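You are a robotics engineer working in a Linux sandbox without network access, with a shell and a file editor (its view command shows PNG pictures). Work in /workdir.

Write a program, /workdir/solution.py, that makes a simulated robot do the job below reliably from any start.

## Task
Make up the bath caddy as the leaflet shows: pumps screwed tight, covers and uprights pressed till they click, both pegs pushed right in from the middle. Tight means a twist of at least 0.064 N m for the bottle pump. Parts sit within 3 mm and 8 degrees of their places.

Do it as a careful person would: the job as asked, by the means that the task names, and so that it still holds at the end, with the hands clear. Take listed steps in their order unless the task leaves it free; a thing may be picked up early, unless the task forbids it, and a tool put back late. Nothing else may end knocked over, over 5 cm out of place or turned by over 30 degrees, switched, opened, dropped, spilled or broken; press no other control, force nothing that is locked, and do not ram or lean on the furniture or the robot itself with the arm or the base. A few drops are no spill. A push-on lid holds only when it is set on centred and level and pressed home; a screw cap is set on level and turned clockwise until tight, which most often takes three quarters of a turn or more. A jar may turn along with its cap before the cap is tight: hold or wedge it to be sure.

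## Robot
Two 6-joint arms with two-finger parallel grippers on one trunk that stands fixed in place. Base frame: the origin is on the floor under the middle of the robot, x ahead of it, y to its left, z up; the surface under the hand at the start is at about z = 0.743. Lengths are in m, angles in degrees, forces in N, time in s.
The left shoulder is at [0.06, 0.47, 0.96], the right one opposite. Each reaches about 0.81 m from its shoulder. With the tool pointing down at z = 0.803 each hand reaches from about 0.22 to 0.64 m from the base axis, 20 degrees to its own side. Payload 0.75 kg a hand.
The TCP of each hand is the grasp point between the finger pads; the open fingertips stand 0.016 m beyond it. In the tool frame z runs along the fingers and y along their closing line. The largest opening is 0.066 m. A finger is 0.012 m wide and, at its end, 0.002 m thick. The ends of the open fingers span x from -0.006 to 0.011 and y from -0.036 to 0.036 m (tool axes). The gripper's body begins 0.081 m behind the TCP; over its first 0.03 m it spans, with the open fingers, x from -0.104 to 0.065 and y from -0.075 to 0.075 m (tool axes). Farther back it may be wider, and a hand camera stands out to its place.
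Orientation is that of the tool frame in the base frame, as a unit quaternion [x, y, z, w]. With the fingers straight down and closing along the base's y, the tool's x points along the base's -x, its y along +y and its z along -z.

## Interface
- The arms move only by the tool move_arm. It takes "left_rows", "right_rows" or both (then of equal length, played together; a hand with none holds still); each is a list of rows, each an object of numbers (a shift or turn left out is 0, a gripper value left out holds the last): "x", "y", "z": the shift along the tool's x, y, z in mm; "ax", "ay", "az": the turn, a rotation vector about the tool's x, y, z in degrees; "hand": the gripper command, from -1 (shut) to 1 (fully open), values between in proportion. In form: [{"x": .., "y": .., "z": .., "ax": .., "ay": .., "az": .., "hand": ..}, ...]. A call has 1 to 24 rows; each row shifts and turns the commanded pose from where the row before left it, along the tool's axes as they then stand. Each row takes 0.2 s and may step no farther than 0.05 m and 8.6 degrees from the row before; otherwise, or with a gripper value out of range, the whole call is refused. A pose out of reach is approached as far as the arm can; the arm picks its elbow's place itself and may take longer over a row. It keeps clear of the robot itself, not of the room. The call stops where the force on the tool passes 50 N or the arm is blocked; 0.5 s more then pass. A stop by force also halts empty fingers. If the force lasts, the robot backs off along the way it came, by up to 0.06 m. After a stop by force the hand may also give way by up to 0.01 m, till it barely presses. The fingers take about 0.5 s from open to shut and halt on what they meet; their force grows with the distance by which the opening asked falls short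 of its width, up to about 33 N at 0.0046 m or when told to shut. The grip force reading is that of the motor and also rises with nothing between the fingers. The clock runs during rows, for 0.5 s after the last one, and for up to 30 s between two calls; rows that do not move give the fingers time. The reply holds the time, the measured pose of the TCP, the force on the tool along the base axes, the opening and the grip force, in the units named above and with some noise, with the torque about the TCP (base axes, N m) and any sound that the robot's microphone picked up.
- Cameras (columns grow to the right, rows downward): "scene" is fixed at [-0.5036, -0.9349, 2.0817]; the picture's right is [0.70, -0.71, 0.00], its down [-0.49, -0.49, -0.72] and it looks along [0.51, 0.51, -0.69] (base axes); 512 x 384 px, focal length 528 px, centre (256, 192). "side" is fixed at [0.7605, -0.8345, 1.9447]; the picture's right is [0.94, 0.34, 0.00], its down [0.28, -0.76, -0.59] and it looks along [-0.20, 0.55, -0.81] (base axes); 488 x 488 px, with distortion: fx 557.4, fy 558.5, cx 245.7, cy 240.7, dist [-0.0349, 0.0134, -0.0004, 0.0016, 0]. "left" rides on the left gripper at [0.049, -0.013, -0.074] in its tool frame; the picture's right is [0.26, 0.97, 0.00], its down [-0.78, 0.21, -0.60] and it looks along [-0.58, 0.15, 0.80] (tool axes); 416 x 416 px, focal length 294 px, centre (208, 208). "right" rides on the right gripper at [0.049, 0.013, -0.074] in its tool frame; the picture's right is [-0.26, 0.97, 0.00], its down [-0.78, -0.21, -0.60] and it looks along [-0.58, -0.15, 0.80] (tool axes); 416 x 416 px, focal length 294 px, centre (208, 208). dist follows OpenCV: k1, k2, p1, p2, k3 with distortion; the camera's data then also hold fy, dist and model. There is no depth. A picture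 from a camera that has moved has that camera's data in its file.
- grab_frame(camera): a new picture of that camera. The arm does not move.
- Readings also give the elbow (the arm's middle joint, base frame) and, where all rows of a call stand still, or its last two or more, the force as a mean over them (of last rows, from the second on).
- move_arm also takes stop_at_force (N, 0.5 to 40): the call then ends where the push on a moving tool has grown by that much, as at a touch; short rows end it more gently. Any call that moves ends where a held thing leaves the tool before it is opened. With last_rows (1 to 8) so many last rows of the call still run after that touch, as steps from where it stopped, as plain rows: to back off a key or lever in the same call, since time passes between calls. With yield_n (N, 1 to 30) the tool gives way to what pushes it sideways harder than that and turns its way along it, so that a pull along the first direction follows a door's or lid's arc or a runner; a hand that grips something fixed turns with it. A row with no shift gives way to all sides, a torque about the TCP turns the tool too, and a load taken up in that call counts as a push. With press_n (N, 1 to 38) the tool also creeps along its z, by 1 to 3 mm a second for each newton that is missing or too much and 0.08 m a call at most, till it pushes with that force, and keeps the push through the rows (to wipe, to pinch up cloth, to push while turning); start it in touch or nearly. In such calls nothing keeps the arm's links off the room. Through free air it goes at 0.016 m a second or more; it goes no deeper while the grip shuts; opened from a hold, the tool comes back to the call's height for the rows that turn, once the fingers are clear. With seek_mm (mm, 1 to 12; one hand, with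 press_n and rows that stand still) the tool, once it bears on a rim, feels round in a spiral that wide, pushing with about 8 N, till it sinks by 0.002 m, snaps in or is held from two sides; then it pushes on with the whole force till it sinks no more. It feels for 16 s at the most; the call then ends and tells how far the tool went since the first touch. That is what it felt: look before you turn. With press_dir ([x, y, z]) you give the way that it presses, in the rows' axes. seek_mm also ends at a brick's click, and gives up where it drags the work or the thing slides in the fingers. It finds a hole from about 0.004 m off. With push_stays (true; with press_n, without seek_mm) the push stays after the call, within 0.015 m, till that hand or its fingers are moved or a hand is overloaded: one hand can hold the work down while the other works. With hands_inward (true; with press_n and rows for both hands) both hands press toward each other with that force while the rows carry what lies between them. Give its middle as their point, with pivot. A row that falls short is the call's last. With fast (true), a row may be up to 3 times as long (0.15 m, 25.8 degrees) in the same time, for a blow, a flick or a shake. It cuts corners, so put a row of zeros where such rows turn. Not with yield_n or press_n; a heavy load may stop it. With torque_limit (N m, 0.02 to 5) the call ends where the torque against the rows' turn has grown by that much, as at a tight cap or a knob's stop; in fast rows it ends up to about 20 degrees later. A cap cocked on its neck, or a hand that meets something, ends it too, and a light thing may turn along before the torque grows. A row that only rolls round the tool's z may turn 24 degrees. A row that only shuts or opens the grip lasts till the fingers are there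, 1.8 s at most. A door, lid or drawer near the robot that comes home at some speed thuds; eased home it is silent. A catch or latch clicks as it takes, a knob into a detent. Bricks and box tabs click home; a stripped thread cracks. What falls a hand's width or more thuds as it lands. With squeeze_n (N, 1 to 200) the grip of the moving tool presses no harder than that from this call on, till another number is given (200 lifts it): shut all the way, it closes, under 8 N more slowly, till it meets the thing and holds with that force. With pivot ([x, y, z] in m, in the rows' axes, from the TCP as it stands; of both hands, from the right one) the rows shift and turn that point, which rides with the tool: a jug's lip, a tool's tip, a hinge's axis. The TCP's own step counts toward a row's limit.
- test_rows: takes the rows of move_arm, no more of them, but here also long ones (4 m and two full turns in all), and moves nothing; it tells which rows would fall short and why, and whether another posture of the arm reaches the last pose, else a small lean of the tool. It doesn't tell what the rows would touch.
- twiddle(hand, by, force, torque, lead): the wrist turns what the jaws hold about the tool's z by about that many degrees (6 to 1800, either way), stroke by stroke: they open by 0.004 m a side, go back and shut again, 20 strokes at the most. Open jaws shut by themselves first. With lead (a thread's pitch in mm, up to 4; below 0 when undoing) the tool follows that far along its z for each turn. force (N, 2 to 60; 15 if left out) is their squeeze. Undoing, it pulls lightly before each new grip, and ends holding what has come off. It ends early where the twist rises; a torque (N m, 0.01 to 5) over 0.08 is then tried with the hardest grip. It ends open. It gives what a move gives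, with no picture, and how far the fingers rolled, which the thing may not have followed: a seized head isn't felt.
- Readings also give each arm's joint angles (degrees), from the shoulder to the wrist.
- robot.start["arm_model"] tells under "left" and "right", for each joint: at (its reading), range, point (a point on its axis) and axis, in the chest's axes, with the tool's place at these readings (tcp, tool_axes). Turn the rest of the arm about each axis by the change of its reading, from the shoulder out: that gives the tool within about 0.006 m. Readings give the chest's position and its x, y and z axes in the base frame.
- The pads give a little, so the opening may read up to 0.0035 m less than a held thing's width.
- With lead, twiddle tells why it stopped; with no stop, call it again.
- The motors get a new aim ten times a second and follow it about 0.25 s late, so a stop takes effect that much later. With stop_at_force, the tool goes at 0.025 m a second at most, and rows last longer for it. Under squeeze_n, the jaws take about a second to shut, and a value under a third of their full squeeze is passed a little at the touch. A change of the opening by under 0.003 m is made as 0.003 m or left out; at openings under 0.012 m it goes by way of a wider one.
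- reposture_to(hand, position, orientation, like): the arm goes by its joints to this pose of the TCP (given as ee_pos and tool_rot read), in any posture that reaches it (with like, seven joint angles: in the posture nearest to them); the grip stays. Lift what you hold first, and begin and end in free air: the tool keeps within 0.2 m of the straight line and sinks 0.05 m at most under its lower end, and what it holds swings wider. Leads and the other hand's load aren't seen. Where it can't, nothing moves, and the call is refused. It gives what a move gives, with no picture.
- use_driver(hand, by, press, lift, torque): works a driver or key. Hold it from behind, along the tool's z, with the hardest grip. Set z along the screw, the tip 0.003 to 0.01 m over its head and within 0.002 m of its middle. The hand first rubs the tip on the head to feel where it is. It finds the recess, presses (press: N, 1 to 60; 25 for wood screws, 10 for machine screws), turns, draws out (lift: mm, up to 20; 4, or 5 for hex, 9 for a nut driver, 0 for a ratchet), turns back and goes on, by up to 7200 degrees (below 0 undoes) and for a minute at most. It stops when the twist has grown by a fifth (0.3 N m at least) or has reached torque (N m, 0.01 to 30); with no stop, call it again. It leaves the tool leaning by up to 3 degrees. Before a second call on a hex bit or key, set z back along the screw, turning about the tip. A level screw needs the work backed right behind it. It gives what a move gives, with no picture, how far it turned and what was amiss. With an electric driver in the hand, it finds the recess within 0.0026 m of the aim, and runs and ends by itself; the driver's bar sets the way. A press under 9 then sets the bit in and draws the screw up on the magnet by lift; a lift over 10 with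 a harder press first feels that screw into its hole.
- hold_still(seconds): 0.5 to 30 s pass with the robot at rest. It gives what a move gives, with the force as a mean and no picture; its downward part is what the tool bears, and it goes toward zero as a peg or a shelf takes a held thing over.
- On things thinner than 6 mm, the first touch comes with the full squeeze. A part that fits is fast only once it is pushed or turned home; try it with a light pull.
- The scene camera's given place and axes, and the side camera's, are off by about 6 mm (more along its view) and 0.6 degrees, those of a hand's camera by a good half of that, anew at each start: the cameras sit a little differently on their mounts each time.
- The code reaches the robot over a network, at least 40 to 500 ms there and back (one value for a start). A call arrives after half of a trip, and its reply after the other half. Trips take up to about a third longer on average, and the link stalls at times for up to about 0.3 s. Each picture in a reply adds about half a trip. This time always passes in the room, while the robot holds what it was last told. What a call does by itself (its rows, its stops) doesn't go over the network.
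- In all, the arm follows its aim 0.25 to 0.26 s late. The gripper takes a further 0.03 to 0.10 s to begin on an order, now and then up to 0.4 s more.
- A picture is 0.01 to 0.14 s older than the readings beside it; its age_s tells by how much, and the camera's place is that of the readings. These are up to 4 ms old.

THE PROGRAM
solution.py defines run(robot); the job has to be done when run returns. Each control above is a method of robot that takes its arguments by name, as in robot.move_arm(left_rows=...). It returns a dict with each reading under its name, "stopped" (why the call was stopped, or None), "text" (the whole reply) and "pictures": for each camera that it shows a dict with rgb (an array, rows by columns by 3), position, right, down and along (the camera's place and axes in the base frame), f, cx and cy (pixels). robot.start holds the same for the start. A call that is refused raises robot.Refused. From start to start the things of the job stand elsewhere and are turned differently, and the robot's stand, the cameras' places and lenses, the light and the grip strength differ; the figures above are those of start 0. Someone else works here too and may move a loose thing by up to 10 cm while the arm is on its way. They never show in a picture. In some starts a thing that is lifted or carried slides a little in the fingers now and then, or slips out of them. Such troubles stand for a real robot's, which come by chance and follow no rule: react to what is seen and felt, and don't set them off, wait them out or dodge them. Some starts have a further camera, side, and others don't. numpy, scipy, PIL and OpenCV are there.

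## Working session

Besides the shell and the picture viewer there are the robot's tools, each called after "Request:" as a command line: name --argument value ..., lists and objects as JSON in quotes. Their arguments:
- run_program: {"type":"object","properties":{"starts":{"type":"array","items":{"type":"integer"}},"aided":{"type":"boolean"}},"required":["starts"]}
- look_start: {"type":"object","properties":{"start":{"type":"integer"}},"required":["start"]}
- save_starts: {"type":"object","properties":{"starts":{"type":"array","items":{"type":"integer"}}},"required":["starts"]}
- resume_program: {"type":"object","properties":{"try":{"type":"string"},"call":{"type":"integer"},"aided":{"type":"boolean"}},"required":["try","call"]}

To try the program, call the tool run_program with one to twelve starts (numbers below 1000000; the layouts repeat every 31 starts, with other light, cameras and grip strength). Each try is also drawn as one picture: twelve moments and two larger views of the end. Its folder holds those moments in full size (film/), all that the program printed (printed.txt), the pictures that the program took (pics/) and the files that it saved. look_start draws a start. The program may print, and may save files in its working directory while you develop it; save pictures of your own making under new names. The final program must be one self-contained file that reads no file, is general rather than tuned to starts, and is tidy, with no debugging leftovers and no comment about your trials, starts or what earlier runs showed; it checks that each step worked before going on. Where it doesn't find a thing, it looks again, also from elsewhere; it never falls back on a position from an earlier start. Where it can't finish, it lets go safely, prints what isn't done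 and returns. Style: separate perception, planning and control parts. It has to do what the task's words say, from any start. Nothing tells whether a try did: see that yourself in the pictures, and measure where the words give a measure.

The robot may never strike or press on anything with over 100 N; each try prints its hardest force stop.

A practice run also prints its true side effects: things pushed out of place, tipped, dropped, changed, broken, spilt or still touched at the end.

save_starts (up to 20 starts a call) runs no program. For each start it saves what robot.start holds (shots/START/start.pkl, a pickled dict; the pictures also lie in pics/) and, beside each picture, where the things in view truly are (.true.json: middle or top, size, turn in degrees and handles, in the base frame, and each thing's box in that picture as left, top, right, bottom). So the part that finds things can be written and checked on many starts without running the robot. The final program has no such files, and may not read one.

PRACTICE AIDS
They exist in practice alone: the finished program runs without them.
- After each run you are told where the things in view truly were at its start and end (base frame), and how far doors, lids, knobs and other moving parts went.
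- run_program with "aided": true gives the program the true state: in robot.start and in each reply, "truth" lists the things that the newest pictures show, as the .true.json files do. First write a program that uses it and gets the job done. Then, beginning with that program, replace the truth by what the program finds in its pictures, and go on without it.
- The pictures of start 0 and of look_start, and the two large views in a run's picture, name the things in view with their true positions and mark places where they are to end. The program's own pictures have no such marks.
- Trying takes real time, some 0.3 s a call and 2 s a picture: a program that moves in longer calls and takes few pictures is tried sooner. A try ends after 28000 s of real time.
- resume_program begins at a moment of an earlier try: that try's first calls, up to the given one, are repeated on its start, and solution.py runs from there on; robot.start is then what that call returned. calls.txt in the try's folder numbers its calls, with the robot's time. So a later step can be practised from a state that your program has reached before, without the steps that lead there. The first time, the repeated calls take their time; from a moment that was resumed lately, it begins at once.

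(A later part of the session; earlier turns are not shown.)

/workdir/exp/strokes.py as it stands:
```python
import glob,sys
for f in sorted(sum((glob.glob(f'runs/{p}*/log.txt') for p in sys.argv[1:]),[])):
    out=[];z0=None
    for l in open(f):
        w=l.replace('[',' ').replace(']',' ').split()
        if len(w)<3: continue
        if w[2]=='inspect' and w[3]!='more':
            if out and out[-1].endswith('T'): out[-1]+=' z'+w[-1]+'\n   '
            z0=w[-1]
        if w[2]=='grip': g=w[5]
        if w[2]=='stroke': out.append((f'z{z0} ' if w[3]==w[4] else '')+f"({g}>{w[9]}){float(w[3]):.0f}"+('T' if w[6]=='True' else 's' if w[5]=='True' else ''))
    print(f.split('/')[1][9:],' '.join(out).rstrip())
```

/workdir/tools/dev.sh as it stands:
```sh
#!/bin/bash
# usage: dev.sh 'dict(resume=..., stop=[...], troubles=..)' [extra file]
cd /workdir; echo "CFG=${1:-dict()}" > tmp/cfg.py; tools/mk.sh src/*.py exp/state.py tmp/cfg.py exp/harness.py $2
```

```bash
cd /workdir && tools/dev.sh 'dict(troubles=14)' && cat src/48_world.py src/70_hands.py
```

```text
# ======================================================================================================
# Perception: what is known of the scene
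# ======================================================================================================

SURE = 0.48     # a thing that the pictures bear out less well than this is looked at again from close by


class World:
    """The table, the things on it, the kit's size and the arms' errors."""

    def __init__(self, start):
        self.calibration = {
            hand: Calibration(hand, inverse(read_tool(hand, start)) @ read_camera(start["pictures"][hand]))
            for hand in HANDS}
        self.table, self.scale = 0.743, 1.0
        self.base = self.mat = None
        self.things, self.colours = [], {}
        self.doubts = []                # spots round which the scene may have changed
        self.failures = Counter()       # by kind, hand and grasp
        self.rng = np.random.default_rng(0)

    @property
    def fixtures(self):
        return [thing for thing in self.things if not thing.kind.pinches]

    @property
    def caddy(self):
        return [self.base] + [thing for thing in self.things if thing.place]

    @property
    def loose(self):
        return self.others(*self.fixtures, *self.caddy)

    def topples(self, thing):
        """Whether a thing is an upright that stands on the bare table, where the least touch knocks it over."""
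        return (thing.kind.name == "upright" and not thing.place and abs(thing.pose[2, 2]) > 0.9
                and distance_to(self.fixtures, thing.pose[:3, 3] + 0.01 * UP, 1.0) > 0)

    def named(self, name):
        return [thing for thing in self.things if thing.kind.name == name]

    def others(self, *things):
        return [thing for thing in self.things if thing not in things]

    def lacking(self, kind):
        return COUNT.get(kind.name, 1) - len(self.named(kind.name))

    def spares(self, place):
        return [thing for thing in self.loose if thing.kind.name == place.part]

    def occupant(self, place):
        return next((thing for thing in self.things if thing.place is place), None)

    def hosts(self, place):
        """The parts of the caddy, other than the base, that a place lies on."""
        return [thing for thing in self.caddy[1:] if thing.kind.name.endswith(place.host)
                and (place.part == "handle" or np.allclose(thing.place.position[:2], place.position[:2], atol=10))]

    def seat(self, place):
        """The pose of a part that is home in its place, given how its hosts truly stand."""
        pose, hosts = self.base.pose @ place.seat(self.scale), self.hosts(place)
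        if not hosts:
            return pose
        near_top = 0.92 * hosts[0].shape.corners[:, 2].max() * UP
        drawn = np.array([carry(self.base.pose @ host.place.seat(self.scale), near_top) for host in hosts])
        true = np.array([carry(host.pose, near_top) for host in hosts])
        spin = turn("z", heading(true[-1] - true[0]) - heading(drawn[-1] - drawn[0]))
        return shift(*(true - drawn).mean(0)[:2]) @ pose @ spin

    def parts_before(self, thing):
        """The parts, in their seats, that the leaflet puts in before a thing."""
        places = itertools.takewhile(lambda place: place.part != thing.kind.name, itertools.chain(*LEAFLET))
        return [Thing(KINDS[place.part], self.seat(place)) for place in places]

    def landing(self, place):
        return self.seat(place) @ shift(-place.short * MM * self.scale, 0, place.proud * MM * self.scale)

    def nearest_seat(self, place, pose, slack):
        """Of the poses that are short of a place's seat by up to the slack, the one nearest to a given pose."""
        seat = self.seat(place)
        return seat @ shift(*np.clip((inverse(seat) @ pose)[:3, 3], np.minimum(slack, 0), np.maximum(slack, 0)))

    def rescale(self, rise, factor):
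        self.table += rise
        self.scale *= factor
        for kind in KINDS.values():
            kind.shape.resize(factor)
        for thing in self.things:
            thing.pose = shift(z=rise) @ thing.pose

    def ground(self, pitch):
        """Points all over the table, as far as it is known."""
        points = np.array([(x, y, self.table) for x in np.arange(0.24, 0.86, pitch) for y in np.arange(-0.66, 0.67, pitch)])
        return points[self.mat.distance(points) < 0] if self.mat else points

    @contextlib.contextmanager
    def supposing(self, added=(), gone=()):
        """For a while, have some things added to the scene and others gone."""
        things, self.things = self.things, [*self.others(*gone), *added]
        try:
            yield
        finally:
            self.things = things

    def lose(self, thing):
        self.doubts.append(thing.middle)
        if thing is not self.base:
            self.things.remove(thing)

    def take_stock(self, views):
        """Calibrate the arms on the views of the whole table, and find everything in them."""
        refine_calibration(self, views)
        for hand in HANDS:
            self.colours[hand] = reference_colours([view for view in views if view.hand == hand], self.table)
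        for view in views:
            view.label(*self.colours[view.hand])
        grid = ColourGrid(views, self.table, self.things)
        self.mat = find_mat(grid)
        self.things += find_leaflet(grid)
        self.find_lacking(views)
        refine_calibration(self, views)
        for thing in self.others(*self.named("leaflet")):
            if confirm(thing, views, self.others(thing)) < SURE:
                self.doubts.append(thing.middle)

    def find_lacking(self, views, area=WORK_AREA, floors=(0.0,), doubted=()):
        """Look in the views for whatever belongs to the kit and has no known place."""
        grid = ColourGrid(views, self.table, self.things, area)
        for kind in filter(self.lacking, KINDS.values()):
            hints = [thing for thing in doubted if thing.kind is kind]
            self.things += detect(self, grid, kind, self.lacking(kind), self.things, floors, hints)
            if kind.name in ("handle", "upright"):
                grid = ColourGrid(views, self.table, self.things, area)

    def update(self, views, covered):
        """Bring up to date the part of the table whose points the views cover."""
        def within(thing, margin):
            return np.linalg.norm((covered - thing.middle)[:, :2], axis=1).min() < margin

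        if within(self.base, 0.08) and not self.refit_caddy(best_views(self.base, views, 5)):
            self.find_caddy(views)
        doubted = [thing for thing in self.loose if within(thing, 0.03) and confirm(thing, views, self.others(thing)) < 0.55]
        self.things = self.others(*doubted)
        area = np.array([covered.min(0) - 0.15, covered.max(0) + 0.15])[:, :2]
        decks = [thing for thing in self.caddy if thing.kind.name in ("base", "handle")]
        self.find_lacking(views, area, [0.0] + [deck.corners[:, 2].max() - self.table for deck in decks], doubted)

    def refit_caddy(self, views):
        """Fit the base and all that sits in it, as one body, to the views; returns whether they bear that out."""
        caddy, pose = self.caddy, self.base.pose
        level = shift(*pose[:2, 3], self.table) @ turn("z", heading(pose[:, 0]))
        move_together(caddy, level @ inverse(pose))
        self.base.score = track(caddy, views, self.others(*caddy), leeway(3, 1, 0.2, 1.5), leeway(8, spin=3), 0.58)
        if self.base.score < 0.44:
            move_together(caddy, level @ inverse(self.base.pose))
        return self.base.score >= 0.44

    def follow_turn(self, views, pump):
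        """Find how far the caddy has turned along with a pump that was screwed tight."""
        caddy, turns = self.caddy, np.outer(np.radians(np.arange(0, -50, -3)), [0, 0, 0, 0, 0, 1])
        best_fit(caddy, views, self.others(*caddy), leeway(3, 1, 0.2, 1.5), shift(*pump.middle), turns, 0.08, 0.58)

    def align(self, view):
        """Move a view's camera by the little that makes it agree with the caddy."""
        caddy, before = self.caddy, self.base.pose
        fit_things(caddy, [view], self.others(*caddy), leeway(0.7, 0.7, 0.1, 0.2), (3, 2))
        back = before @ inverse(self.base.pose)
        move_together(caddy, back)
        view.place(back @ view.camera)

    def shows(self, views, place):
        """Whether the views take in enough of the caddy round a place."""
        spot = self.seat(place)[:2, 3]
        found = find_edges(views, self.caddy, self.things, 2)
        self.shown = sum(np.sum(np.linalg.norm(edges.linearised()[0][:, :2] - spot, axis=1) < 0.07) for edges in found) #DEV
        return sum(np.sum(np.linalg.norm(edges.linearised()[0][:, :2] - spot, axis=1) < 0.07) for edges in found) > 60

    def refit_seated(self, thing, views):
        """Fit a seated part, with what is fastened on top of it, within the play that its seat leaves."""
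        stack = [thing] + [part for part in self.caddy[1:] if part.place.host == "bottle" and thing in self.hosts(part.place)]
        play = leeway(0.3, tilt=1, spin=1) if thing.kind.name == "upright" else leeway(1, spin=2)
        fit_things(stack, views, self.others(*stack), play, (7, 4, 2), thing.pose)

    def find_caddy(self, views):
        """Look for the caddy anew by its outline on the mat."""
        base, caddy, others = self.base, self.caddy, self.others(*self.caddy)
        kind = replace(base.kind, colours=tuple({colour for thing in caddy for colour in thing.kind.colours}))
        proposals = propose(self, ColourGrid(views, self.table, others), kind, kind.rests[0], 0.0, others, 10)
        start, trials = base.pose, [(0.4, base.pose)]
        for _, proposal in proposals:
            pose = max(proposal.pose @ turn("z", [0, 180]), key=lambda pose: pose[:, 0] @ start[:, 0])
            move_together(caddy, pose @ inverse(base.pose))
            support = fit_things(caddy, best_views(base, views, 5), others, leeway(), (12, 9, 7, 5, 3, 2))
            trials.append((support, base.pose))
        move_together(caddy, max(trials, key=lambda trial: trial[0])[1] @ inverse(base.pose))

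    def note_changes(self, view):
        """Put in doubt the places of loose things where a view shows the bare mat."""
        for thing in self.loose:
            if np.mean(view.room_at(carry(thing.pose, thing.shape.core)) > 1) > 0.7:
                others = self.others(thing)
                if (colour_support(thing, [view], others)[1] > 0.6
                        and edge_support(find_edges([view], [thing], others, 3)) < 0.2):
                    self.doubts.append(thing.middle)
# ======================================================================================================
# Control: both arms among the things
# ======================================================================================================

PARKED = {hand: posture(hand, shift(0.29, 0.49 * SIDE[hand], 1.07) @ TOOL_DOWN) for hand in HANDS}
UNEXPLORED = solid("unexplored", block((230, 1000), 1600, (0, 935)))
LEAFLET_ZONE = solid("leaflet zone", np.vstack([block((590, 1200), 800, (0, 740)), block((830, 1200), 800, (0, 1340))]))


class Workplace:
    """The two arms and the world: moving about and looking."""

    def __init__(self, robot, world):
        self.world = world
        self.arms = {hand: Arm(robot, hand, world.calibration[hand]) for hand in HANDS}
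        self.working = None

    def obstacles(self, arm):
        world = self.world
        unknown = [UNEXPLORED] * bool(world.mat is None or world.doubts) + [LEAFLET_ZONE] * (not world.named("leaflet"))
        other = self.arms[OTHER[arm.hand]]
        return world.others(arm.load) + unknown + [TRUNK, room_for_arm(other.hand, other.posture)]

    def travel(self, arm, goal, opening=None):
        if not opening and np.abs(arm.posture - goal).max() < 3:
            return
        points = gripper_points(max(opening, arm.opening)) if opening else arm.outline()
        route = plan_route(self.world, arm.hand, arm.posture, goal, points, self.obstacles(arm))
        if route is None:
            raise Trouble(f"the {arm.hand} arm has no clear way")
        arm.follow(route[1:], opening=opening)

    def back_out(self, arm):
        """Lift the tool straight up until it is clear of everything."""
        tools = shift(z=np.arange(0, 0.13, 0.01)) @ arm.tool
        postures = posture(arm.hand, tools)
        count = max(1, int(np.cumprod(joint_margin(postures) > -5).sum()))
        gaps = distance_to(self.world.others(arm.load), carry(tools[:count], arm.outline()), 0.012).min(1)
        if gaps.argmax():
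            arm.glide(tools[gaps.argmax()], free=False)

    def park(self, arm):
        self.travel(arm, PARKED[arm.hand])

    def take_turn(self, hand):
        """The arm of that hand, with the other one out of its way."""
        self.park(self.arms[OTHER[hand]])
        if self.working != hand:
            self.working = hand
            self.arms[hand].anchor()
        return self.arms[hand]

    def look(self, arm):
        view = arm.look()
        return view.label(*self.world.colours[arm.hand]) if self.world.colours else view

    def tour(self, arm, postures):
        """Views from those of the postures that the arm can get to, and get away from again."""
        views, points = [], gripper_points(FULL_OPENING)
        for q in postures:
            if all(plan_route(self.world, arm.hand, q, end, points, self.obstacles(arm)) is not None
                   for end in (arm.posture, PARKED[arm.hand])):
                self.travel(arm, q, FULL_OPENING)
                views.append(self.look(arm))
        if not views:
            raise Trouble("there is no place to look from")
        return views

    def look_round(self, arm, targets, count, distances, variety=0.0):
        """Views from above of some points on the table."""
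        world = self.world
        postures = lookouts(world, arm.hand, targets, distances, 25, self.obstacles(arm))
        return self.tour(arm, plan_views(world, arm.hand, postures, targets, world.fixtures, count, arm.posture, variety))

    def look_at(self, arm, thing, place, count):
        """Views from several sides of a thing, and of the caddy round its place."""
        world = self.world
        own, near = (np.vstack([carry(part.pose, part.shape.points) for part in parts]) for parts in ([thing], world.caddy))
        near = near[np.argsort(Thing(thing.kind, world.seat(place)).distance(near))[:300]]
        targets = np.vstack([world.rng.choice(own, 40), world.rng.choice(near, 20)])
        postures = lookouts(world, arm.hand, targets, (0.15, 0.32), 10, self.obstacles(arm))[:250]
        return self.tour(arm, plan_views(world, arm.hand, postures, targets, world.things, count, arm.posture, 0.0))

    def look_over_half(self, hand, count):
        ground = self.world.ground(0.04) + 0.03 * UP
        return self.look_round(self.take_turn(hand), ground[ground[:, 1] * SIDE[hand] > 0], count, (0.24, 0.42), 0.1)

    def survey(self):
        """Look over the table, calibrate both arms on the base, and find the kit."""
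        world = self.world
        views, close_ups, sightings = [], [], []
        for hand in HANDS:
            views += self.look_over_half(hand, 13)
            sightings += [sight_base(view, world.table) for view in views[len(sightings):]]
            support, base = max(sightings, key=lambda sighting: sighting[0])
            targets = carry(base.pose if support > 0.5 else shift(0.48, 0, world.table), rim(0, 0, 0.2, 0.12, 0.028))
            close_ups += self.look_round(self.arms[hand], targets, 11, (0.26, 0.4), 1.0)
        self.views = views, close_ups #DEV
        if not calibrate_on_base(world, close_ups):
            raise Trouble("the base is not to be seen")
        world.take_stock(views + close_ups)

    def clear_doubts(self):
        """Look closely wherever the scene may have changed."""
        world = self.world
        while world.doubts:
            spot, ground = world.doubts[0], world.ground(0.03) + 0.03 * UP
            near = ground[np.argsort(np.linalg.norm(ground - spot, axis=1))[:55]]
            world.update(self.look_round(self.take_turn(nearer_hand(spot)), near, 7, (0.22, 0.36)), near)
            world.doubts = [other for other in world.doubts if np.linalg.norm(other - spot) > 0.05]

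    def search(self):
        """Look over the whole table again."""
        dev("TROUBLE", "search") #DEV
        views = [view for hand in HANDS for view in self.look_over_half(hand, 14)]
        self.world.update(views, self.world.ground(0.03))
        self.world.doubts += [thing.middle for thing in self.world.loose if thing.score < SURE]
```

Request:
run_program --starts '[39,68,79,40,33,81]'

```text
start 39: the program ran to its end; ended at 2642 s after 1296 calls; force stops 0; side effects: none; picture: runs/042_start39/film.png
truly, at the start (base frame, m): caddy base middle [0.497, 0.066, 0.745], turned -89.0 degrees; blue refill bottle middle [0.302, 0.364, 0.774], turned 72.0 degrees; pink refill bottle middle [0.661, 0.01, 0.774], turned 117.0 degrees; green refill bottle middle [0.601, 0.163, 0.774], turned -4.0 degrees; yellow refill bottle middle [0.765, 0.395, 0.774], turned -33.0 degrees; orange wrapped soap middle [0.746, -0.299, 0.761], turned -117.0 degrees; black wrapped soap middle [0.382, -0.043, 0.761], turned 10.0 degrees; wooden bath token middle [0.606, -0.283, 0.768], turned -89.0 degrees; caddy handle middle [0.349, -0.251, 0.738], turned -73.0 degrees; locking peg middle [0.471, -0.191, 0.74], turned -106.0 degrees; locking peg middle [0.458, -0.288, 0.74], turned -180.0 degrees; bottle pump middle [0.553, 0.435, 0.745], turned -51.0 degrees; clear pump cover middle [0.355, 0.193, 0.75], turned -60.0 degrees; bottle pump middle [0.578, 0.322, 0.75], turned -50.0 degrees; clear pump cover middle [0.354, 0.268, 0.75], turned 89.0 degrees; bottle pump middle [0.491, 0.325, 0.785], turned -89.0 degrees
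truly, at the end (base frame, m): caddy base middle [0.391, 0.005, 0.745], turned -101.0 degrees; blue refill bottle middle [0.437, 0.057, 0.78], turned 170.0 degrees; pink refill bottle middle [0.416, -0.059, 0.78], turned -101.0 degrees; green refill bottle middle [0.366, 0.07, 0.78], turned -101.0 degrees; yellow refill bottle middle [0.344, -0.046, 0.78], turned -10.0 degrees; orange wrapped soap middle [0.427, -0.001, 0.766], turned -101.0 degrees; black wrapped soap middle [0.356, 0.012, 0.766], turned 80.0 degrees; wooden bath token middle [0.391, 0.005, 0.771], turned -101.0 degrees; caddy handle middle [0.391, 0.005, 0.884], turned 79.0 degrees; locking peg middle [0.409, 0.102, 0.898], turned 79.0 degrees; locking peg middle [0.372, -0.092, 0.898], turned -101.0 degrees; bottle pump middle [0.437, 0.057, 0.799], turned 151.0 degrees; clear pump cover middle [0.437, 0.057, 0.827], turned 88.0 degrees; bottle pump middle [0.416, -0.059, 0.799], turned -98.0 degrees; clear pump cover middle [0.416, -0.059, 0.827], turned -179.0 degrees; bottle pump middle [0.344, -0.046, 0.799], turned 15.0 degrees
done 20 of 20; troubles 2 cpu 206

start 68: the program ran to its end; ended at 901 s after 430 calls; force stops 0; side effects: none; picture: runs/042_start68/film.png
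truly, at the start (base frame, m): caddy base middle [0.579, -0.076, 0.762], turned -88.0 degrees; blue refill bottle middle [0.458, -0.069, 0.79], turned 87.0 degrees; pink refill bottle middle [0.446, 0.4, 0.79], turned -167.0 degrees; green refill bottle middle [0.759, 0.206, 0.79], turned -59.0 degrees; yellow refill bottle middle [0.631, 0.286, 0.79], turned 113.0 degrees; orange wrapped soap middle [0.41, -0.198, 0.777], turned -28.0 degrees; black wrapped soap middle [0.724, -0.12, 0.777], turned 171.0 degrees; wooden bath token middle [0.69, -0.412, 0.785], turned -87.0 degrees; caddy handle middle [0.48, -0.395, 0.755], turned -108.0 degrees; locking peg middle [0.58, -0.496, 0.757], turned -107.0 degrees; locking peg middle [0.607, -0.31, 0.757], turned -15.0 degrees; bottle pump middle [0.644, 0.404, 0.761], turned -7.0 degrees; clear pump cover middle [0.461, 0.087, 0.767], turned -62.0 degrees; bottle pump middle [0.508, 0.285, 0.761], turned 171.0 degrees; clear pump cover middle [0.431, 0.181, 0.767], turned 10.0 degrees; bottle pump middle [0.543, 0.21, 0.801], turned -24.0 degrees
truly, at the end (base frame, m): caddy base middle [0.424, -0.027, 0.762], turned -83.0 degrees; blue refill bottle middle [0.425, -0.283, 0.79], turned -71.0 degrees; pink refill bottle middle [0.446, 0.4, 0.79], turned -167.0 degrees; green refill bottle middle [0.759, 0.206, 0.79], turned -59.0 degrees; yellow refill bottle middle [0.631, 0.286, 0.79], turned 113.0 degrees; orange wrapped soap middle [0.46, -0.022, 0.783], turned 97.0 degrees; black wrapped soap middle [0.729, -0.111, 0.777], turned 152.0 degrees; wooden bath token middle [0.424, -0.026, 0.787], turned -83.0 degrees; caddy handle middle [0.48, -0.395, 0.755], turned -108.0 degrees; locking peg middle [0.58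, -0.496, 0.757], turned -107.0 degrees; locking peg middle [0.607, -0.31, 0.757], turned -15.0 degrees; bottle pump middle [0.644, 0.404, 0.761], turned -7.0 degrees; clear pump cover middle [0.377, 0.129, 0.767], turned 63.0 degrees; bottle pump middle [0.508, 0.285, 0.761], turned 171.0 degrees; clear pump cover middle [0.431, 0.181, 0.767], turned 10.0 degrees; bottle pump middle [0.543, 0.21, 0.801], turned -24.0 degrees
done 2 of 20; troubles 15 cpu 134

start 79: the program ran to its end; ended at 2754 s after 1245 calls; force stops 0; side effects: none; picture: runs/042_start79/film.png
truly, at the start (base frame, m): caddy base middle [0.538, 0.026, 0.747], turned -90.0 degrees; blue refill bottle middle [0.649, 0.373, 0.778], turned 66.0 degrees; pink refill bottle middle [0.685, 0.267, 0.778], turned -153.0 degrees; green refill bottle middle [0.445, 0.507, 0.778], turned -134.0 degrees; yellow refill bottle middle [0.385, 0.344, 0.778], turned -156.0 degrees; orange wrapped soap middle [0.669, 0.105, 0.764], turned -133.0 degrees; black wrapped soap middle [0.467, -0.156, 0.764], turned -97.0 degrees; wooden bath token middle [0.632, -0.341, 0.772], turned -92.0 degrees; caddy handle middle [0.364, -0.164, 0.739], turned -94.0 degrees; locking peg middle [0.49, -0.407, 0.741], turned 103.0 degrees; locking peg middle [0.517, -0.248, 0.741], turned 11.0 degrees; bottle pump middle [0.549, 0.489, 0.746], turned -96.0 degrees; clear pump cover middle [0.397, 0.205, 0.752], turned -43.0 degrees; bottle pump middle [0.588, 0.348, 0.746], turned -5.0 degrees; clear pump cover middle [0.473, 0.275, 0.759], turned -75.0 degrees; bottle pump middle [0.607, 0.272, 0.747], turned 157.0 degrees
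truly, at the end (base frame, m): caddy base middle [0.386, 0.007, 0.747], turned -101.0 degrees; blue refill bottle middle [0.436, 0.064, 0.784], turned -11.0 degrees; pink refill bottle middle [0.413, -0.065, 0.784], turned 169.0 degrees; green refill bottle middle [0.358, 0.078, 0.784], turned -101.0 degrees; yellow refill bottle middle [0.334, -0.05, 0.784], turned -101.0 degrees; orange wrapped soap middle [0.425, -0.001, 0.77], turned -100.0 degrees; black wrapped soap middle [0.347, 0.015, 0.77], turned -101.0 degrees; wooden bath token middle [0.386, 0.007, 0.775], turned -101.0 degrees; caddy handle middle [0.387, -0.313, 0.739], turned -82.0 degrees; locking peg middle [0.49, -0.407, 0.741], turned 103.0 degrees; locking peg middle [0.517, -0.248, 0.741], turned 11.0 degrees; bottle pump middle [0.436, 0.064, 0.806], turned 131.0 degrees; clear pump cover middle [0.358, 0.078, 0.836], turned 63.0 degrees; bottle pump middle [0.334, -0.05, 0.806], turned 134.0 degrees; clear pump cover middle [0.436, 0.064, 0.836], turned -25.0 degrees; bottle pump middle [0.358, 0.078, 0.806], turned 145.0 degrees
done 16 of 20; troubles 15 cpu 412

start 40: the program ran to its end; ended at 2194 s after 1043 calls; force stops 0; side effects: none; picture: runs/042_start40/film.png
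truly, at the start (base frame, m): caddy base middle [0.425, 0.005, 0.763], turned -17.0 degrees; blue refill bottle middle [0.318, 0.18, 0.795], turned -96.0 degrees; pink refill bottle middle [0.608, 0.376, 0.795], turned -99.0 degrees; green refill bottle middle [0.328, 0.292, 0.795], turned -164.0 degrees; yellow refill bottle middle [0.638, 0.084, 0.795], turned -28.0 degrees; orange wrapped soap middle [0.391, -0.196, 0.78], turned 135.0 degrees; black wrapped soap middle [0.603, -0.447, 0.78], turned -27.0 degrees; wooden bath token middle [0.546, -0.404, 0.789], turned -95.0 degrees; caddy handle middle [0.285, -0.316, 0.755], turned -93.0 degrees; locking peg middle [0.428, -0.41, 0.757], turned -88.0 degrees; locking peg middle [0.449, -0.351, 0.757], turned -175.0 degrees; bottle pump middle [0.608, 0.483, 0.762], turned -11.0 degrees; clear pump cover middle [0.404, 0.167, 0.775], turned -93.0 degrees; bottle pump middle [0.544, 0.353, 0.762], turned -10.0 degrees; clear pump cover middle [0.42, 0.261, 0.769], turned 83.0 degrees; bottle pump middle [0.497, 0.217, 0.807], turned -95.0 degrees
truly, at the end (base frame, m): caddy base middle [0.372, -0.008, 0.763], turned -88.0 degrees; blue refill bottle middle [0.41, 0.06, 0.801], turned 3.0 degrees; pink refill bottle middle [0.415, -0.072, 0.801], turned 92.0 degrees; green refill bottle middle [0.329, 0.056, 0.801], turned 2.0 degrees; yellow refill bottle middle [0.334, -0.075, 0.801], turned -88.0 degrees; orange wrapped soap middle [0.412, -0.007, 0.787], turned -88.0 degrees; black wrapped soap middle [0.332, -0.01, 0.787], turned -88.0 degrees; wooden bath token middle [0.372, -0.008, 0.792], turned 92.0 degrees; caddy handle middle [0.372, -0.008, 0.917], turned 92.0 degrees; locking peg middle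 [0.376, -0.118, 0.933], turned -88.0 degrees; locking peg middle [0.367, 0.102, 0.933], turned 92.0 degrees; bottle pump middle [0.41, 0.06, 0.823], turned -145.0 degrees; clear pump cover middle [0.41, 0.06, 0.854], turned 19.0 degrees; bottle pump middle [0.334, -0.075, 0.823], turned -164.0 degrees; clear pump cover middle [0.329, 0.056, 0.854], turned 92.0 degrees; bottle pump middle [0.415, -0.072, 0.823], turned -118.0 degrees
done 20 of 20; troubles 1 cpu 171

start 33: the simulator could not run this start; take another

start 81: the program ran to its end; ended at 2364 s after 1071 calls; force stops 0; side effects: none; picture: runs/042_start81/film.png
truly, at the start (base frame, m): caddy base middle [0.336, -0.08, 0.758], turned -99.0 degrees; blue refill bottle middle [0.464, 0.401, 0.789], turned 4.0 degrees; pink refill bottle middle [0.557, -0.135, 0.789], turned -87.0 degrees; green refill bottle middle [0.679, 0.263, 0.789], turned 12.0 degrees; yellow refill bottle middle [0.6, 0.415, 0.789], turned 21.0 degrees; orange wrapped soap middle [0.545, -0.044, 0.774], turned 27.0 degrees; black wrapped soap middle [0.404, -0.575, 0.774], turned -177.0 degrees; wooden bath token middle [0.541, -0.458, 0.783], turned -93.0 degrees; caddy handle middle [0.287, -0.403, 0.749], turned -104.0 degrees; locking peg middle [0.4, -0.304, 0.752], turned -22.0 degrees; locking peg middle [0.476, -0.333, 0.752], turned -37.0 degrees; bottle pump middle [0.512, 0.34, 0.758], turned 166.0 degrees; clear pump cover middle [0.379, 0.097, 0.77], turned -95.0 degrees; bottle pump middle [0.573, 0.2, 0.757], turned -161.0 degrees; clear pump cover middle [0.311, 0.114, 0.77], turned -57.0 degrees; bottle pump middle [0.475, 0.161, 0.8], turned -93.0 degrees
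truly, at the end (base frame, m): caddy base middle [0.335, -0.079, 0.758], turned -99.0 degrees; blue refill bottle middle [0.384, -0.022, 0.795], turned 81.0 degrees; pink refill bottle middle [0.364, -0.15, 0.795], turned 171.0 degrees; green refill bottle middle [0.307, -0.009, 0.795], turned -99.0 degrees; yellow refill bottle middle [0.286, -0.138, 0.795], turned -9.0 degrees; orange wrapped soap middle [0.374, -0.085, 0.781], turned 81.0 degrees; black wrapped soap middle [0.295, -0.073, 0.781], turned -99.0 degrees; wooden bath token middle [0.335, -0.08, 0.786], turned 81.0 degrees; caddy handle middle [0.335, -0.079, 0.909], turned 81.0 degrees; locking peg middle [0.319, -0.186, 0.924], turned -99.0 degrees; locking peg middle [0.352, 0.027, 0.924], turned 81.0 degrees; bottle pump middle [0.384, -0.022, 0.817], turned 174.0 degrees; clear pump cover middle [0.384, -0.022, 0.847], turned 50.0 degrees; bottle pump middle [0.364, -0.15, 0.817], turned 76.0 degrees; clear pump cover middle [0.364, -0.15, 0.847], turned 133.0 degrees; bottle pump middle [0.286, -0.138, 0.817], turned -88.0 degrees
done 20 of 20; troubles 1 cpu 166
```

```bash
cd /workdir; python exp/strokes.py 042 | cut -c1-200; cat tools/brief; tools/brief 042_start68 60 | cut -c1-190; echo; tools/brief 042_start79 70 | cut -c1-190
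```

```text
39 z3.2 (0.2>-0.2)318 (-1.2>-4.1)304s (-0.5>-0.9)2T z0.4
    z3.1 (-0.6>-3.4)318 (-0.1>-2.8)304s (0.6>0.4)2T z0.2
    z3.6 (0.2>-2.6)318 (0.3>-2)301s (-0>0.3)3T z-0.3
    z5.3 (0.5>-2.1)318 (0.6>-1.9)304s (-0.9>-0.9)2T z1.1
40 z6.6 (-2.1>-4.7)318 (0.1>-2.7)316s (0.2>0.1)1T z0.1
    z6.5 (0.6>-2.3)319 (0.5>-2.2)311s (-0.8>-0.8)2T z0.3
    z4.7 (-0.4>-3)318 (1.2>-2.2)315s (-0.6>-0.7)2T z-0.2
    z6.4 (-0.4>-3.3)319 (-0.2>-3.4)310s (-0.3>-0.4)3T z0.5
68 
79 z5.4 (0.5>-2.8)318 (0.1>-2.9)318 (-0.5>-1.1)27s (-0.1>-0.3)1T z-0.1
    z6.2 (-0.2>-3.4)318 (0.6>-2.8)317 (-0.5>-1.5)27s (-1.4>-1.6)2T z-0.1
    z5 (-0.4>-3.4)317 (-0.1>-3.2)317 (-1.5>-2)29s (-2>-2.9)7T z0.5
    z6.1 (2>-1)317 (-0.3>-4.2)318 (-0.4>-1.2)27s (-1>-1.7)8T z1
81 z5.8 (-2>-4.6)318 (0.6>-2)318 (0.7>0)72s (-0.2>-0.2)1T z-0.2
    z5.4 (0.2>-3.2)317 (-0.1>-3.1)318 (-0.9>-1.4)62s (-0.6>-1)12T z-0.1
    z4.5 (0>-2.9)318 (1>-1.9)318 (-0.4>-1.3)74s (0.1>-0.1)1T z0.3
    z6.1 (-0.8>-3.8)318 (-0.4>-3.3)318 (-0.3>-1.3)73s (-1.3>-1.4)2T z0.2
#!/bin/bash
# brief RUN : only troubles with the MOVE and header before them
awk '/=====/{h=$0;hp=0;next} /MOVE/{m=$0;mp=0;next} /TROUBLE|>>|Trace|Error|stuck|Not done|not done/{ if ($0 ~ /torque grew|heard: snap/) next; if(!hp){print h;hp=1}; if(!mp&&m!=""){print m;mp=1}; print}' /workdir/runs/$1/log.txt | cut -c1-130 | head -${2:-40}
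114 224s ===== survey cpu 56 real 204
132 290s MOVE cover left 13 final cost 0.06 1.04 at [458.8 88.4 764.6] tilt 0.00 q [-44 57 54 -0 70 17]
136 302s TROUBLE things have moved at the cover
198 437s ===== front black soap cpu 71 real 351
198 437s MOVE black soap right 137 final cost 22.5 27.4 at [722.7 -118.7 774.3] tilt 60.4 q [35 66 48 -73 25 141]
206 457s    >> stopped in row 4 (right hand): the held thing left the tool
208 460s TROUBLE the black soap has slipped out of the fingers
223 488s TROUBLE no plan
238 520s TROUBLE no plan
253 550s TROUBLE no plan
268 582s TROUBLE no plan
284 614s TROUBLE no plan
300 645s TROUBLE no plan
316 676s TROUBLE no plan
352 746s ===== front black soap cpu 108 real 555
331 707s MOVE orange soap right 158 final cost 0.54 1.07 at [408.4 -197.6 774.3] tilt 15.0 q [41 41 81 -6 72 -19]
353 748s TROUBLE no plan
368 776s TROUBLE no plan
384 809s TROUBLE no plan
399 841s TROUBLE no plan
415 874s TROUBLE no plan
430 901s TROUBLE no plan

612 1310s ===== front right pump cpu 100 real 1288
515 1080s MOVE pump left 10 final cost 4.04 5.96 at [607 270.2 746.7] tilt 18.6 q [-12 64 45 -20 73 102]
612 1310s TROUBLE search
886 1876s ===== front right cover cpu 139 real 1820
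886 1876s MOVE cover left 2 final cost 0.14 0.33 at [383 436.8 758.3] tilt 15.0 q [-5 27 113 -2 55 -4]
920 1936s TROUBLE the front right cover does not sit right
993 2066s ===== right upright cpu 150 real 1986
958 2004s MOVE upright right 150 final cost 1.26 2.45 at [634 -254.1 828.4] tilt 45.0 q [7 55 47 46 76 88]
1068 2300s TROUBLE things have moved at the upright
1120 2454s TROUBLE things have moved at the upright
1123 2464s TROUBLE things have moved at the upright
1123 2464s TROUBLE no plan
1164 2584s TROUBLE things have moved at the upright
1166 2599s TROUBLE things have moved at the upright
1168 2619s TROUBLE things have moved at the upright
1168 2619s TROUBLE no plan
1168 2619s ===== right upright cpu 389 real 2499
1185 2650s TROUBLE no plan
1200 2673s TROUBLE no plan
1215 2700s TROUBLE no plan
1230 2727s TROUBLE no plan
1245 2754s TROUBLE no plan
```

```bash
cd /workdir && cat src/56_pushes.py; tools/lg 042_start68 198 225 | cut -c1-150; export OMP_NUM_THREADS=1; ls runs/042_start68/pics | sed -n 70,90p | tr '\n' ' '; cat exp/ov.py | head -40
```

```text
# ======================================================================================================
# Planning: pushing a flat thing to where it can be taken
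# ======================================================================================================

PUSH_OPENING = 5 * MM
LOW_ELBOW = link_frames("left", [0, 65, 0, 0, 0, 0])[2][:3, 3]


@dataclass
class Push:
    hand: str
    above: np.ndarray       # the posture from which the tool comes down
    tools: np.ndarray       # its way from there
    outcome: np.ndarray     # the pose that the thing should then have
    cost: float
    opening: float = PUSH_OPENING


def pushing_tools(hand, spots):
    """Tool poses with the pads at some spots, leaning outward as far as a low elbow needs to reach them."""
    outward, length = spots - shoulder(hand), WRIST_TO_TCP + PAD[2]
    ahead, below = np.linalg.norm(outward[:, :2], axis=1) - reach_to(LOW_ELBOW), LOW_ELBOW[2] - spots[:, 2]
    span = np.hypot(ahead, below)
    crook = np.degrees(np.arccos(np.minimum((span ** 2 + length ** 2 - FOREARM ** 2) / (2 * span * length), 1)))
    lean = np.maximum(np.degrees(np.arctan2(ahead, below)) - np.maximum(crook, 7.5), 0)     # the wrist stays bent
    return shift(*spots.T) @ turn("z", heading(outward)) @ turn("y", -lean) @ TOOL_DOWN @ shift(*-PAD)


def strokes(thing):
    """Ways to move a lying thing: a spot for the pads, the way they push, the thing's poses as they do, and a cost."""
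    along = thing.pose[:3, np.ptp(thing.shape.corners, axis=0).argmax()]
    frame = shift(*thing.middle[:2], thing.corners[:, 2].min()) @ turn("z", heading(along))
    length, width, height = carry(inverse(frame), thing.corners).max(0)
    level, shares = 9.5 * MM + 0.45 * min(height, 0.016), np.linspace(0, 1, 13)
    found = [((0, 0, height + 2 * MM), (0, 0, 0), shift(*np.outer(way, shares)), 4.0) for way in circle(0.24, 0, 8)]
    for end in (-length, length):
        inward, on_top = (-np.sign(end), 0, 0), (0.58 * end, 0, height + 2 * MM)
        found += [((end, 0, level), inward, shift(*np.outer(inward, 0.11 * shares)), 1.5),
                  (on_top, (0, 0, 0), shift(*np.outer(inward, -0.12 * shares)), 4.0)]
        for side in (-1, 1):
            turns = turn("z", -np.sign(end) * side * 72 * shares)
            pivoting = about(np.r_[-0.65 * end, 0, 0], turns)
            found += [((0.6 * end, width * side, level), (0, -side, 0), pivoting, 1.0),
                      ((0.87 * end, width * side, level), (0, -side, 0), about(np.r_[-0.45 * end, 0, 0], turns), 1.5),
                      ((end, 0, level), inward, about(np.r_[-0.4 * end, 1.5 * length * side, 0], turns[:5]), 3.0),
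                      (on_top, (0, 0, 0), pivoting, 3.5)]
    return [(carry(frame, spot), frame[:3, :3] @ way, frame @ motions @ inverse(frame) @ thing.pose, cost)
            for spot, way, motions, cost in found]


def pushes(world, thing, others):
    """The pushes, of several lengths, that a hand can give a thing; of the others, it may graze only the racks."""
    points, outline = gripper_points(PUSH_OPENING), thing.shape.skin
    racks = [other for other in others if other.kind.name in SLOTS]
    shaky = [other for other in others if other not in racks]
    for (spot, way, poses, cost), hand in itertools.product(strokes(thing), HANDS):
        if np.linalg.norm((spot - shoulder(hand))[:2]) > 0.75:
            continue
        run_up = spot - np.outer(np.arange(60, 0, -2) * MM, way)
        apart = thing.distance(carry(pushing_tools(hand, run_up), points)).min(1) > 0
        touch = run_up[np.argmin(apart)]
        spots = np.vstack([touch - 9 * MM * way, carry(poses @ inverse(thing.pose), touch)])
        tools = pushing_tools(hand, spots)
        postures, above = posture(hand, tools), posture(hand, pushing_tools(hand, spots + 0.04 * UP)[0])
        margins = np.minimum.accumulate(joint_margin(postures))
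        count = np.count_nonzero(margins > -3)
        if count < 4 or joint_margin(above) < -4 or clearance(world, hand, above, points, others) < 2 * MM:
            continue
        body = carry(poses[:count - 1], outline)
        gaps = np.minimum(distance_to(shaky, body, 0.03), 0.01 - world.mat.distance(body)).min(1)
        free = clearance(world, hand, postures[:count], points, others) > MM
        free[1:] &= (gaps > min(gaps[0] - 2 * MM, 0)) & (distance_to(racks, body, 0).min(1) > -5 * MM)
        risks = 3 * np.maximum.accumulate((1 - gaps / 0.03) ** 2)
        risks += np.interp(margins[1:count], (-3, 1), (1.5, 0)) - risks[0]
        for last in range(3, int(np.cumprod(free).sum()), 2):
            yield Push(hand, above, tools[:last + 1], poses[last - 1], cost + last / 25 + risks[last - 1])


def awkwardness(world, thing, pose):
    """What it would cost to take a thing at a pose, given that it may come to lie a little turned."""
    poses = about(carry(pose, thing.shape.middle), turn("z", [-8, 0, 8])) @ pose
    found = (best_of_each_grasp(world, holds(world, thing.kind, pose, TABLE_RISE), world.others(thing))
             for pose in poses)
    return np.mean([min(least_cost(some), 25) for some in found])


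def overreach(world, thing, pose):
    """By how much a forearm is too short to take a thing at a pose with some ease."""
    tools, _, _, costs = grasps_at(world, thing.kind, pose)
    wrists = carry(tools, -WRIST_TO_TCP * UP)
    spans = np.hypot(reach_to(wrists) - reach_to(LOW_ELBOW), wrists[:, 2] - LOW_ELBOW[2])
    return max(0.0, np.min(spans + 0.004 * costs, where=tools[:, 2, 2] < -0.75, initial=1) - FOREARM)


def plan_push(world, thing):
    """The first of up to five pushes that best make a flat thing easier to take; or None."""
    if thing.corners[:, 2].max() > world.table + 0.038 or not thing.kind.period:
        return None
    least, best = awkwardness(world, thing, thing.pose) - 1, None
    queue, met, order = [(0.0, 0, thing.pose, [])], set(), itertools.count(1)
    while queue and queue[0][0] + 1 < least and len(met) < 300:
        *_, pose, chain = heapq.heappop(queue)
        cell = tuple(np.round(carry(pose, thing.shape.corners[[0, -1]])[:, :2].ravel() / 0.014))
        if cell in met:
            continue
        met.add(cell)
        spent = sum(push.cost for push in chain)
        total = spent + awkwardness(world, thing, pose)
        if total < least:
            least, best = total, chain[0]
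            plan_push.chain = chain, total, len(met) #DEV
        for push in pushes(world, Thing(thing.kind, pose), world.others(thing)) if len(chain) < 5 else ():
            estimate = spent + push.cost + 70 * overreach(world, thing, push.outcome)
            heapq.heappush(queue, (estimate, next(order), push.outcome, chain + [push]))
    return best
198 caddy 0.90 75 [-0.6 -0.8 -1.1 0 0.1 0.2]
198 inspect 0.76 [1.2 0.6] [-1.3 0.1 -0.5]
198 ===== front black soap cpu 71 real 351
198 MOVE black soap right 137 final cost 22.5 27.4 at [722.7 -118.7 774.3] tilt 60.4 q [35 66 48 -73 25 141]
201 sight black soap 0.76 [1.6 3.3]
204 down [0.8 -0.7 0.9 -0.1 -0 0.1] op 63.0 62.4
205 shut [3.2 -0.6 4.2 -0.2 -0.5 -0] op 32.7 57.4
206    >> stopped in row 4 (right hand): the held thing left the tool
208 TROUBLE the black soap has slipped out of the fingers
223 TROUBLE no plan
096_right.png 099_right.json 099_right.png 102_right.json 102_right.png 105_right.json 105_right.png 108_right.json 108_right.png 110_right.json 110_right.png 113_right.json 113_right.png 115_right.json 115_right.png 117_right.json 117_right.png 120_right.json 120_right.png 123_right.json 123_right.png # ov.py RUN call[:a][:all|raw] ... [RUN2 ...] -> overlays
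import sys
exec(open('/workdir/exp/dev.py').read())
ims=[]; Z=float(os.environ.get('Z',1.2))
for a in sys.argv[1:]:
    if 'start' in a: R=Run(a); continue
    p=a.split(':'); c=max(k for k in R.S if k<=int(p[0])); v=R.at(c,'after' if 'a' in p else 'before'); w=R.w
    th=w.things if 'all' in p else [] if 'raw' in p else w.caddy+([R.load] if R.load else [])
    im=overlay(v,th,Z); cv2.putText(im,str(c),(5,20),0,.6,(255,255,0),2); ims.append(im)
sheet(ims,min(3,len(ims)) if len(ims)%4 else 4)
```

```bash
cd /workdir && export OMP_NUM_THREADS=1; python exp/ov.py 042_start68 201:a:all 215:raw 221:raw && echo ok; sed -n 1,60p src/20_kinematics.py
```

```text
ok
# ======================================================================================================
# Arm model
# ======================================================================================================

UPPER_ARM = (0.05955, 0.3)
FOREARM = 0.3
WRIST_TO_TCP = 0.1997
JOINT_AXES = "zyyxyx"
LINKS = (shift(), shift(), shift(UPPER_ARM[0], 0, UPPER_ARM[1]) @ turn("y", -90), shift(FOREARM), shift(), shift(),
         shift(WRIST_TO_TCP) @ turn("y", 90))
JOINT_SIGNS = {"left": np.array([-1, 1, 1, -1, 1, -1]), "right": np.ones(6)}


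def shoulder(hand):
    return np.array([0.06, 0.47 * SIDE[hand], 0.96])


def reach_to(points):
    """How far points lie, seen from above, from the nearer shoulder."""
    return np.hypot(points[..., 0] - shoulder("left")[0], np.abs(points[..., 1]) - shoulder("left")[1])


def nearer_hand(point):
    return "left" if point[1] > 0 else "right"


def link_frames(hand, q, errors=(np.eye(4),) * 6):
    """The frames in which the six joints turn, then the tool's, for one posture or many."""
    q = np.asarray(q, float)
    T, frames = shift(*shoulder(hand)), []
    for i, axis in enumerate(JOINT_AXES):
        frames.append(T @ (LINKS[i] @ errors[i]))
        T = frames[-1] @ turn(axis, q[..., i])
    return frames + [T @ LINKS[6]]


def forward(hand, q):
    return link_frames(hand, q)[-1]


def joint_axes(hand, q):
    """A point on each joint's axis, the axes' directions, and the tool's pose."""
    frames = link_frames(hand, q)
    points = np.array([frame[:3, 3] for frame in frames[:6]])
    axes = np.array([frame[:3, "xyz".index(axis)] for frame, axis in zip(frames, JOINT_AXES)])
    return points, axes, frames[6]


def jacobian(hand, q):
    """The tool's shift (m) and turn (rad) in the base frame for a degree of each joint."""
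    points, axes, tool = joint_axes(hand, q)
    return np.radians(np.vstack([np.cross(axes, tool[:3, 3] - points).T, axes.T]))


def pose_gap(A, B):
    """The shift and the turn, in the base frame, that take pose A to pose B."""
    return np.r_[B[:3, 3] - A[:3, 3], unscrew(B @ inverse(A))[3:]]


def joint_step(hand, q, A, B):
```

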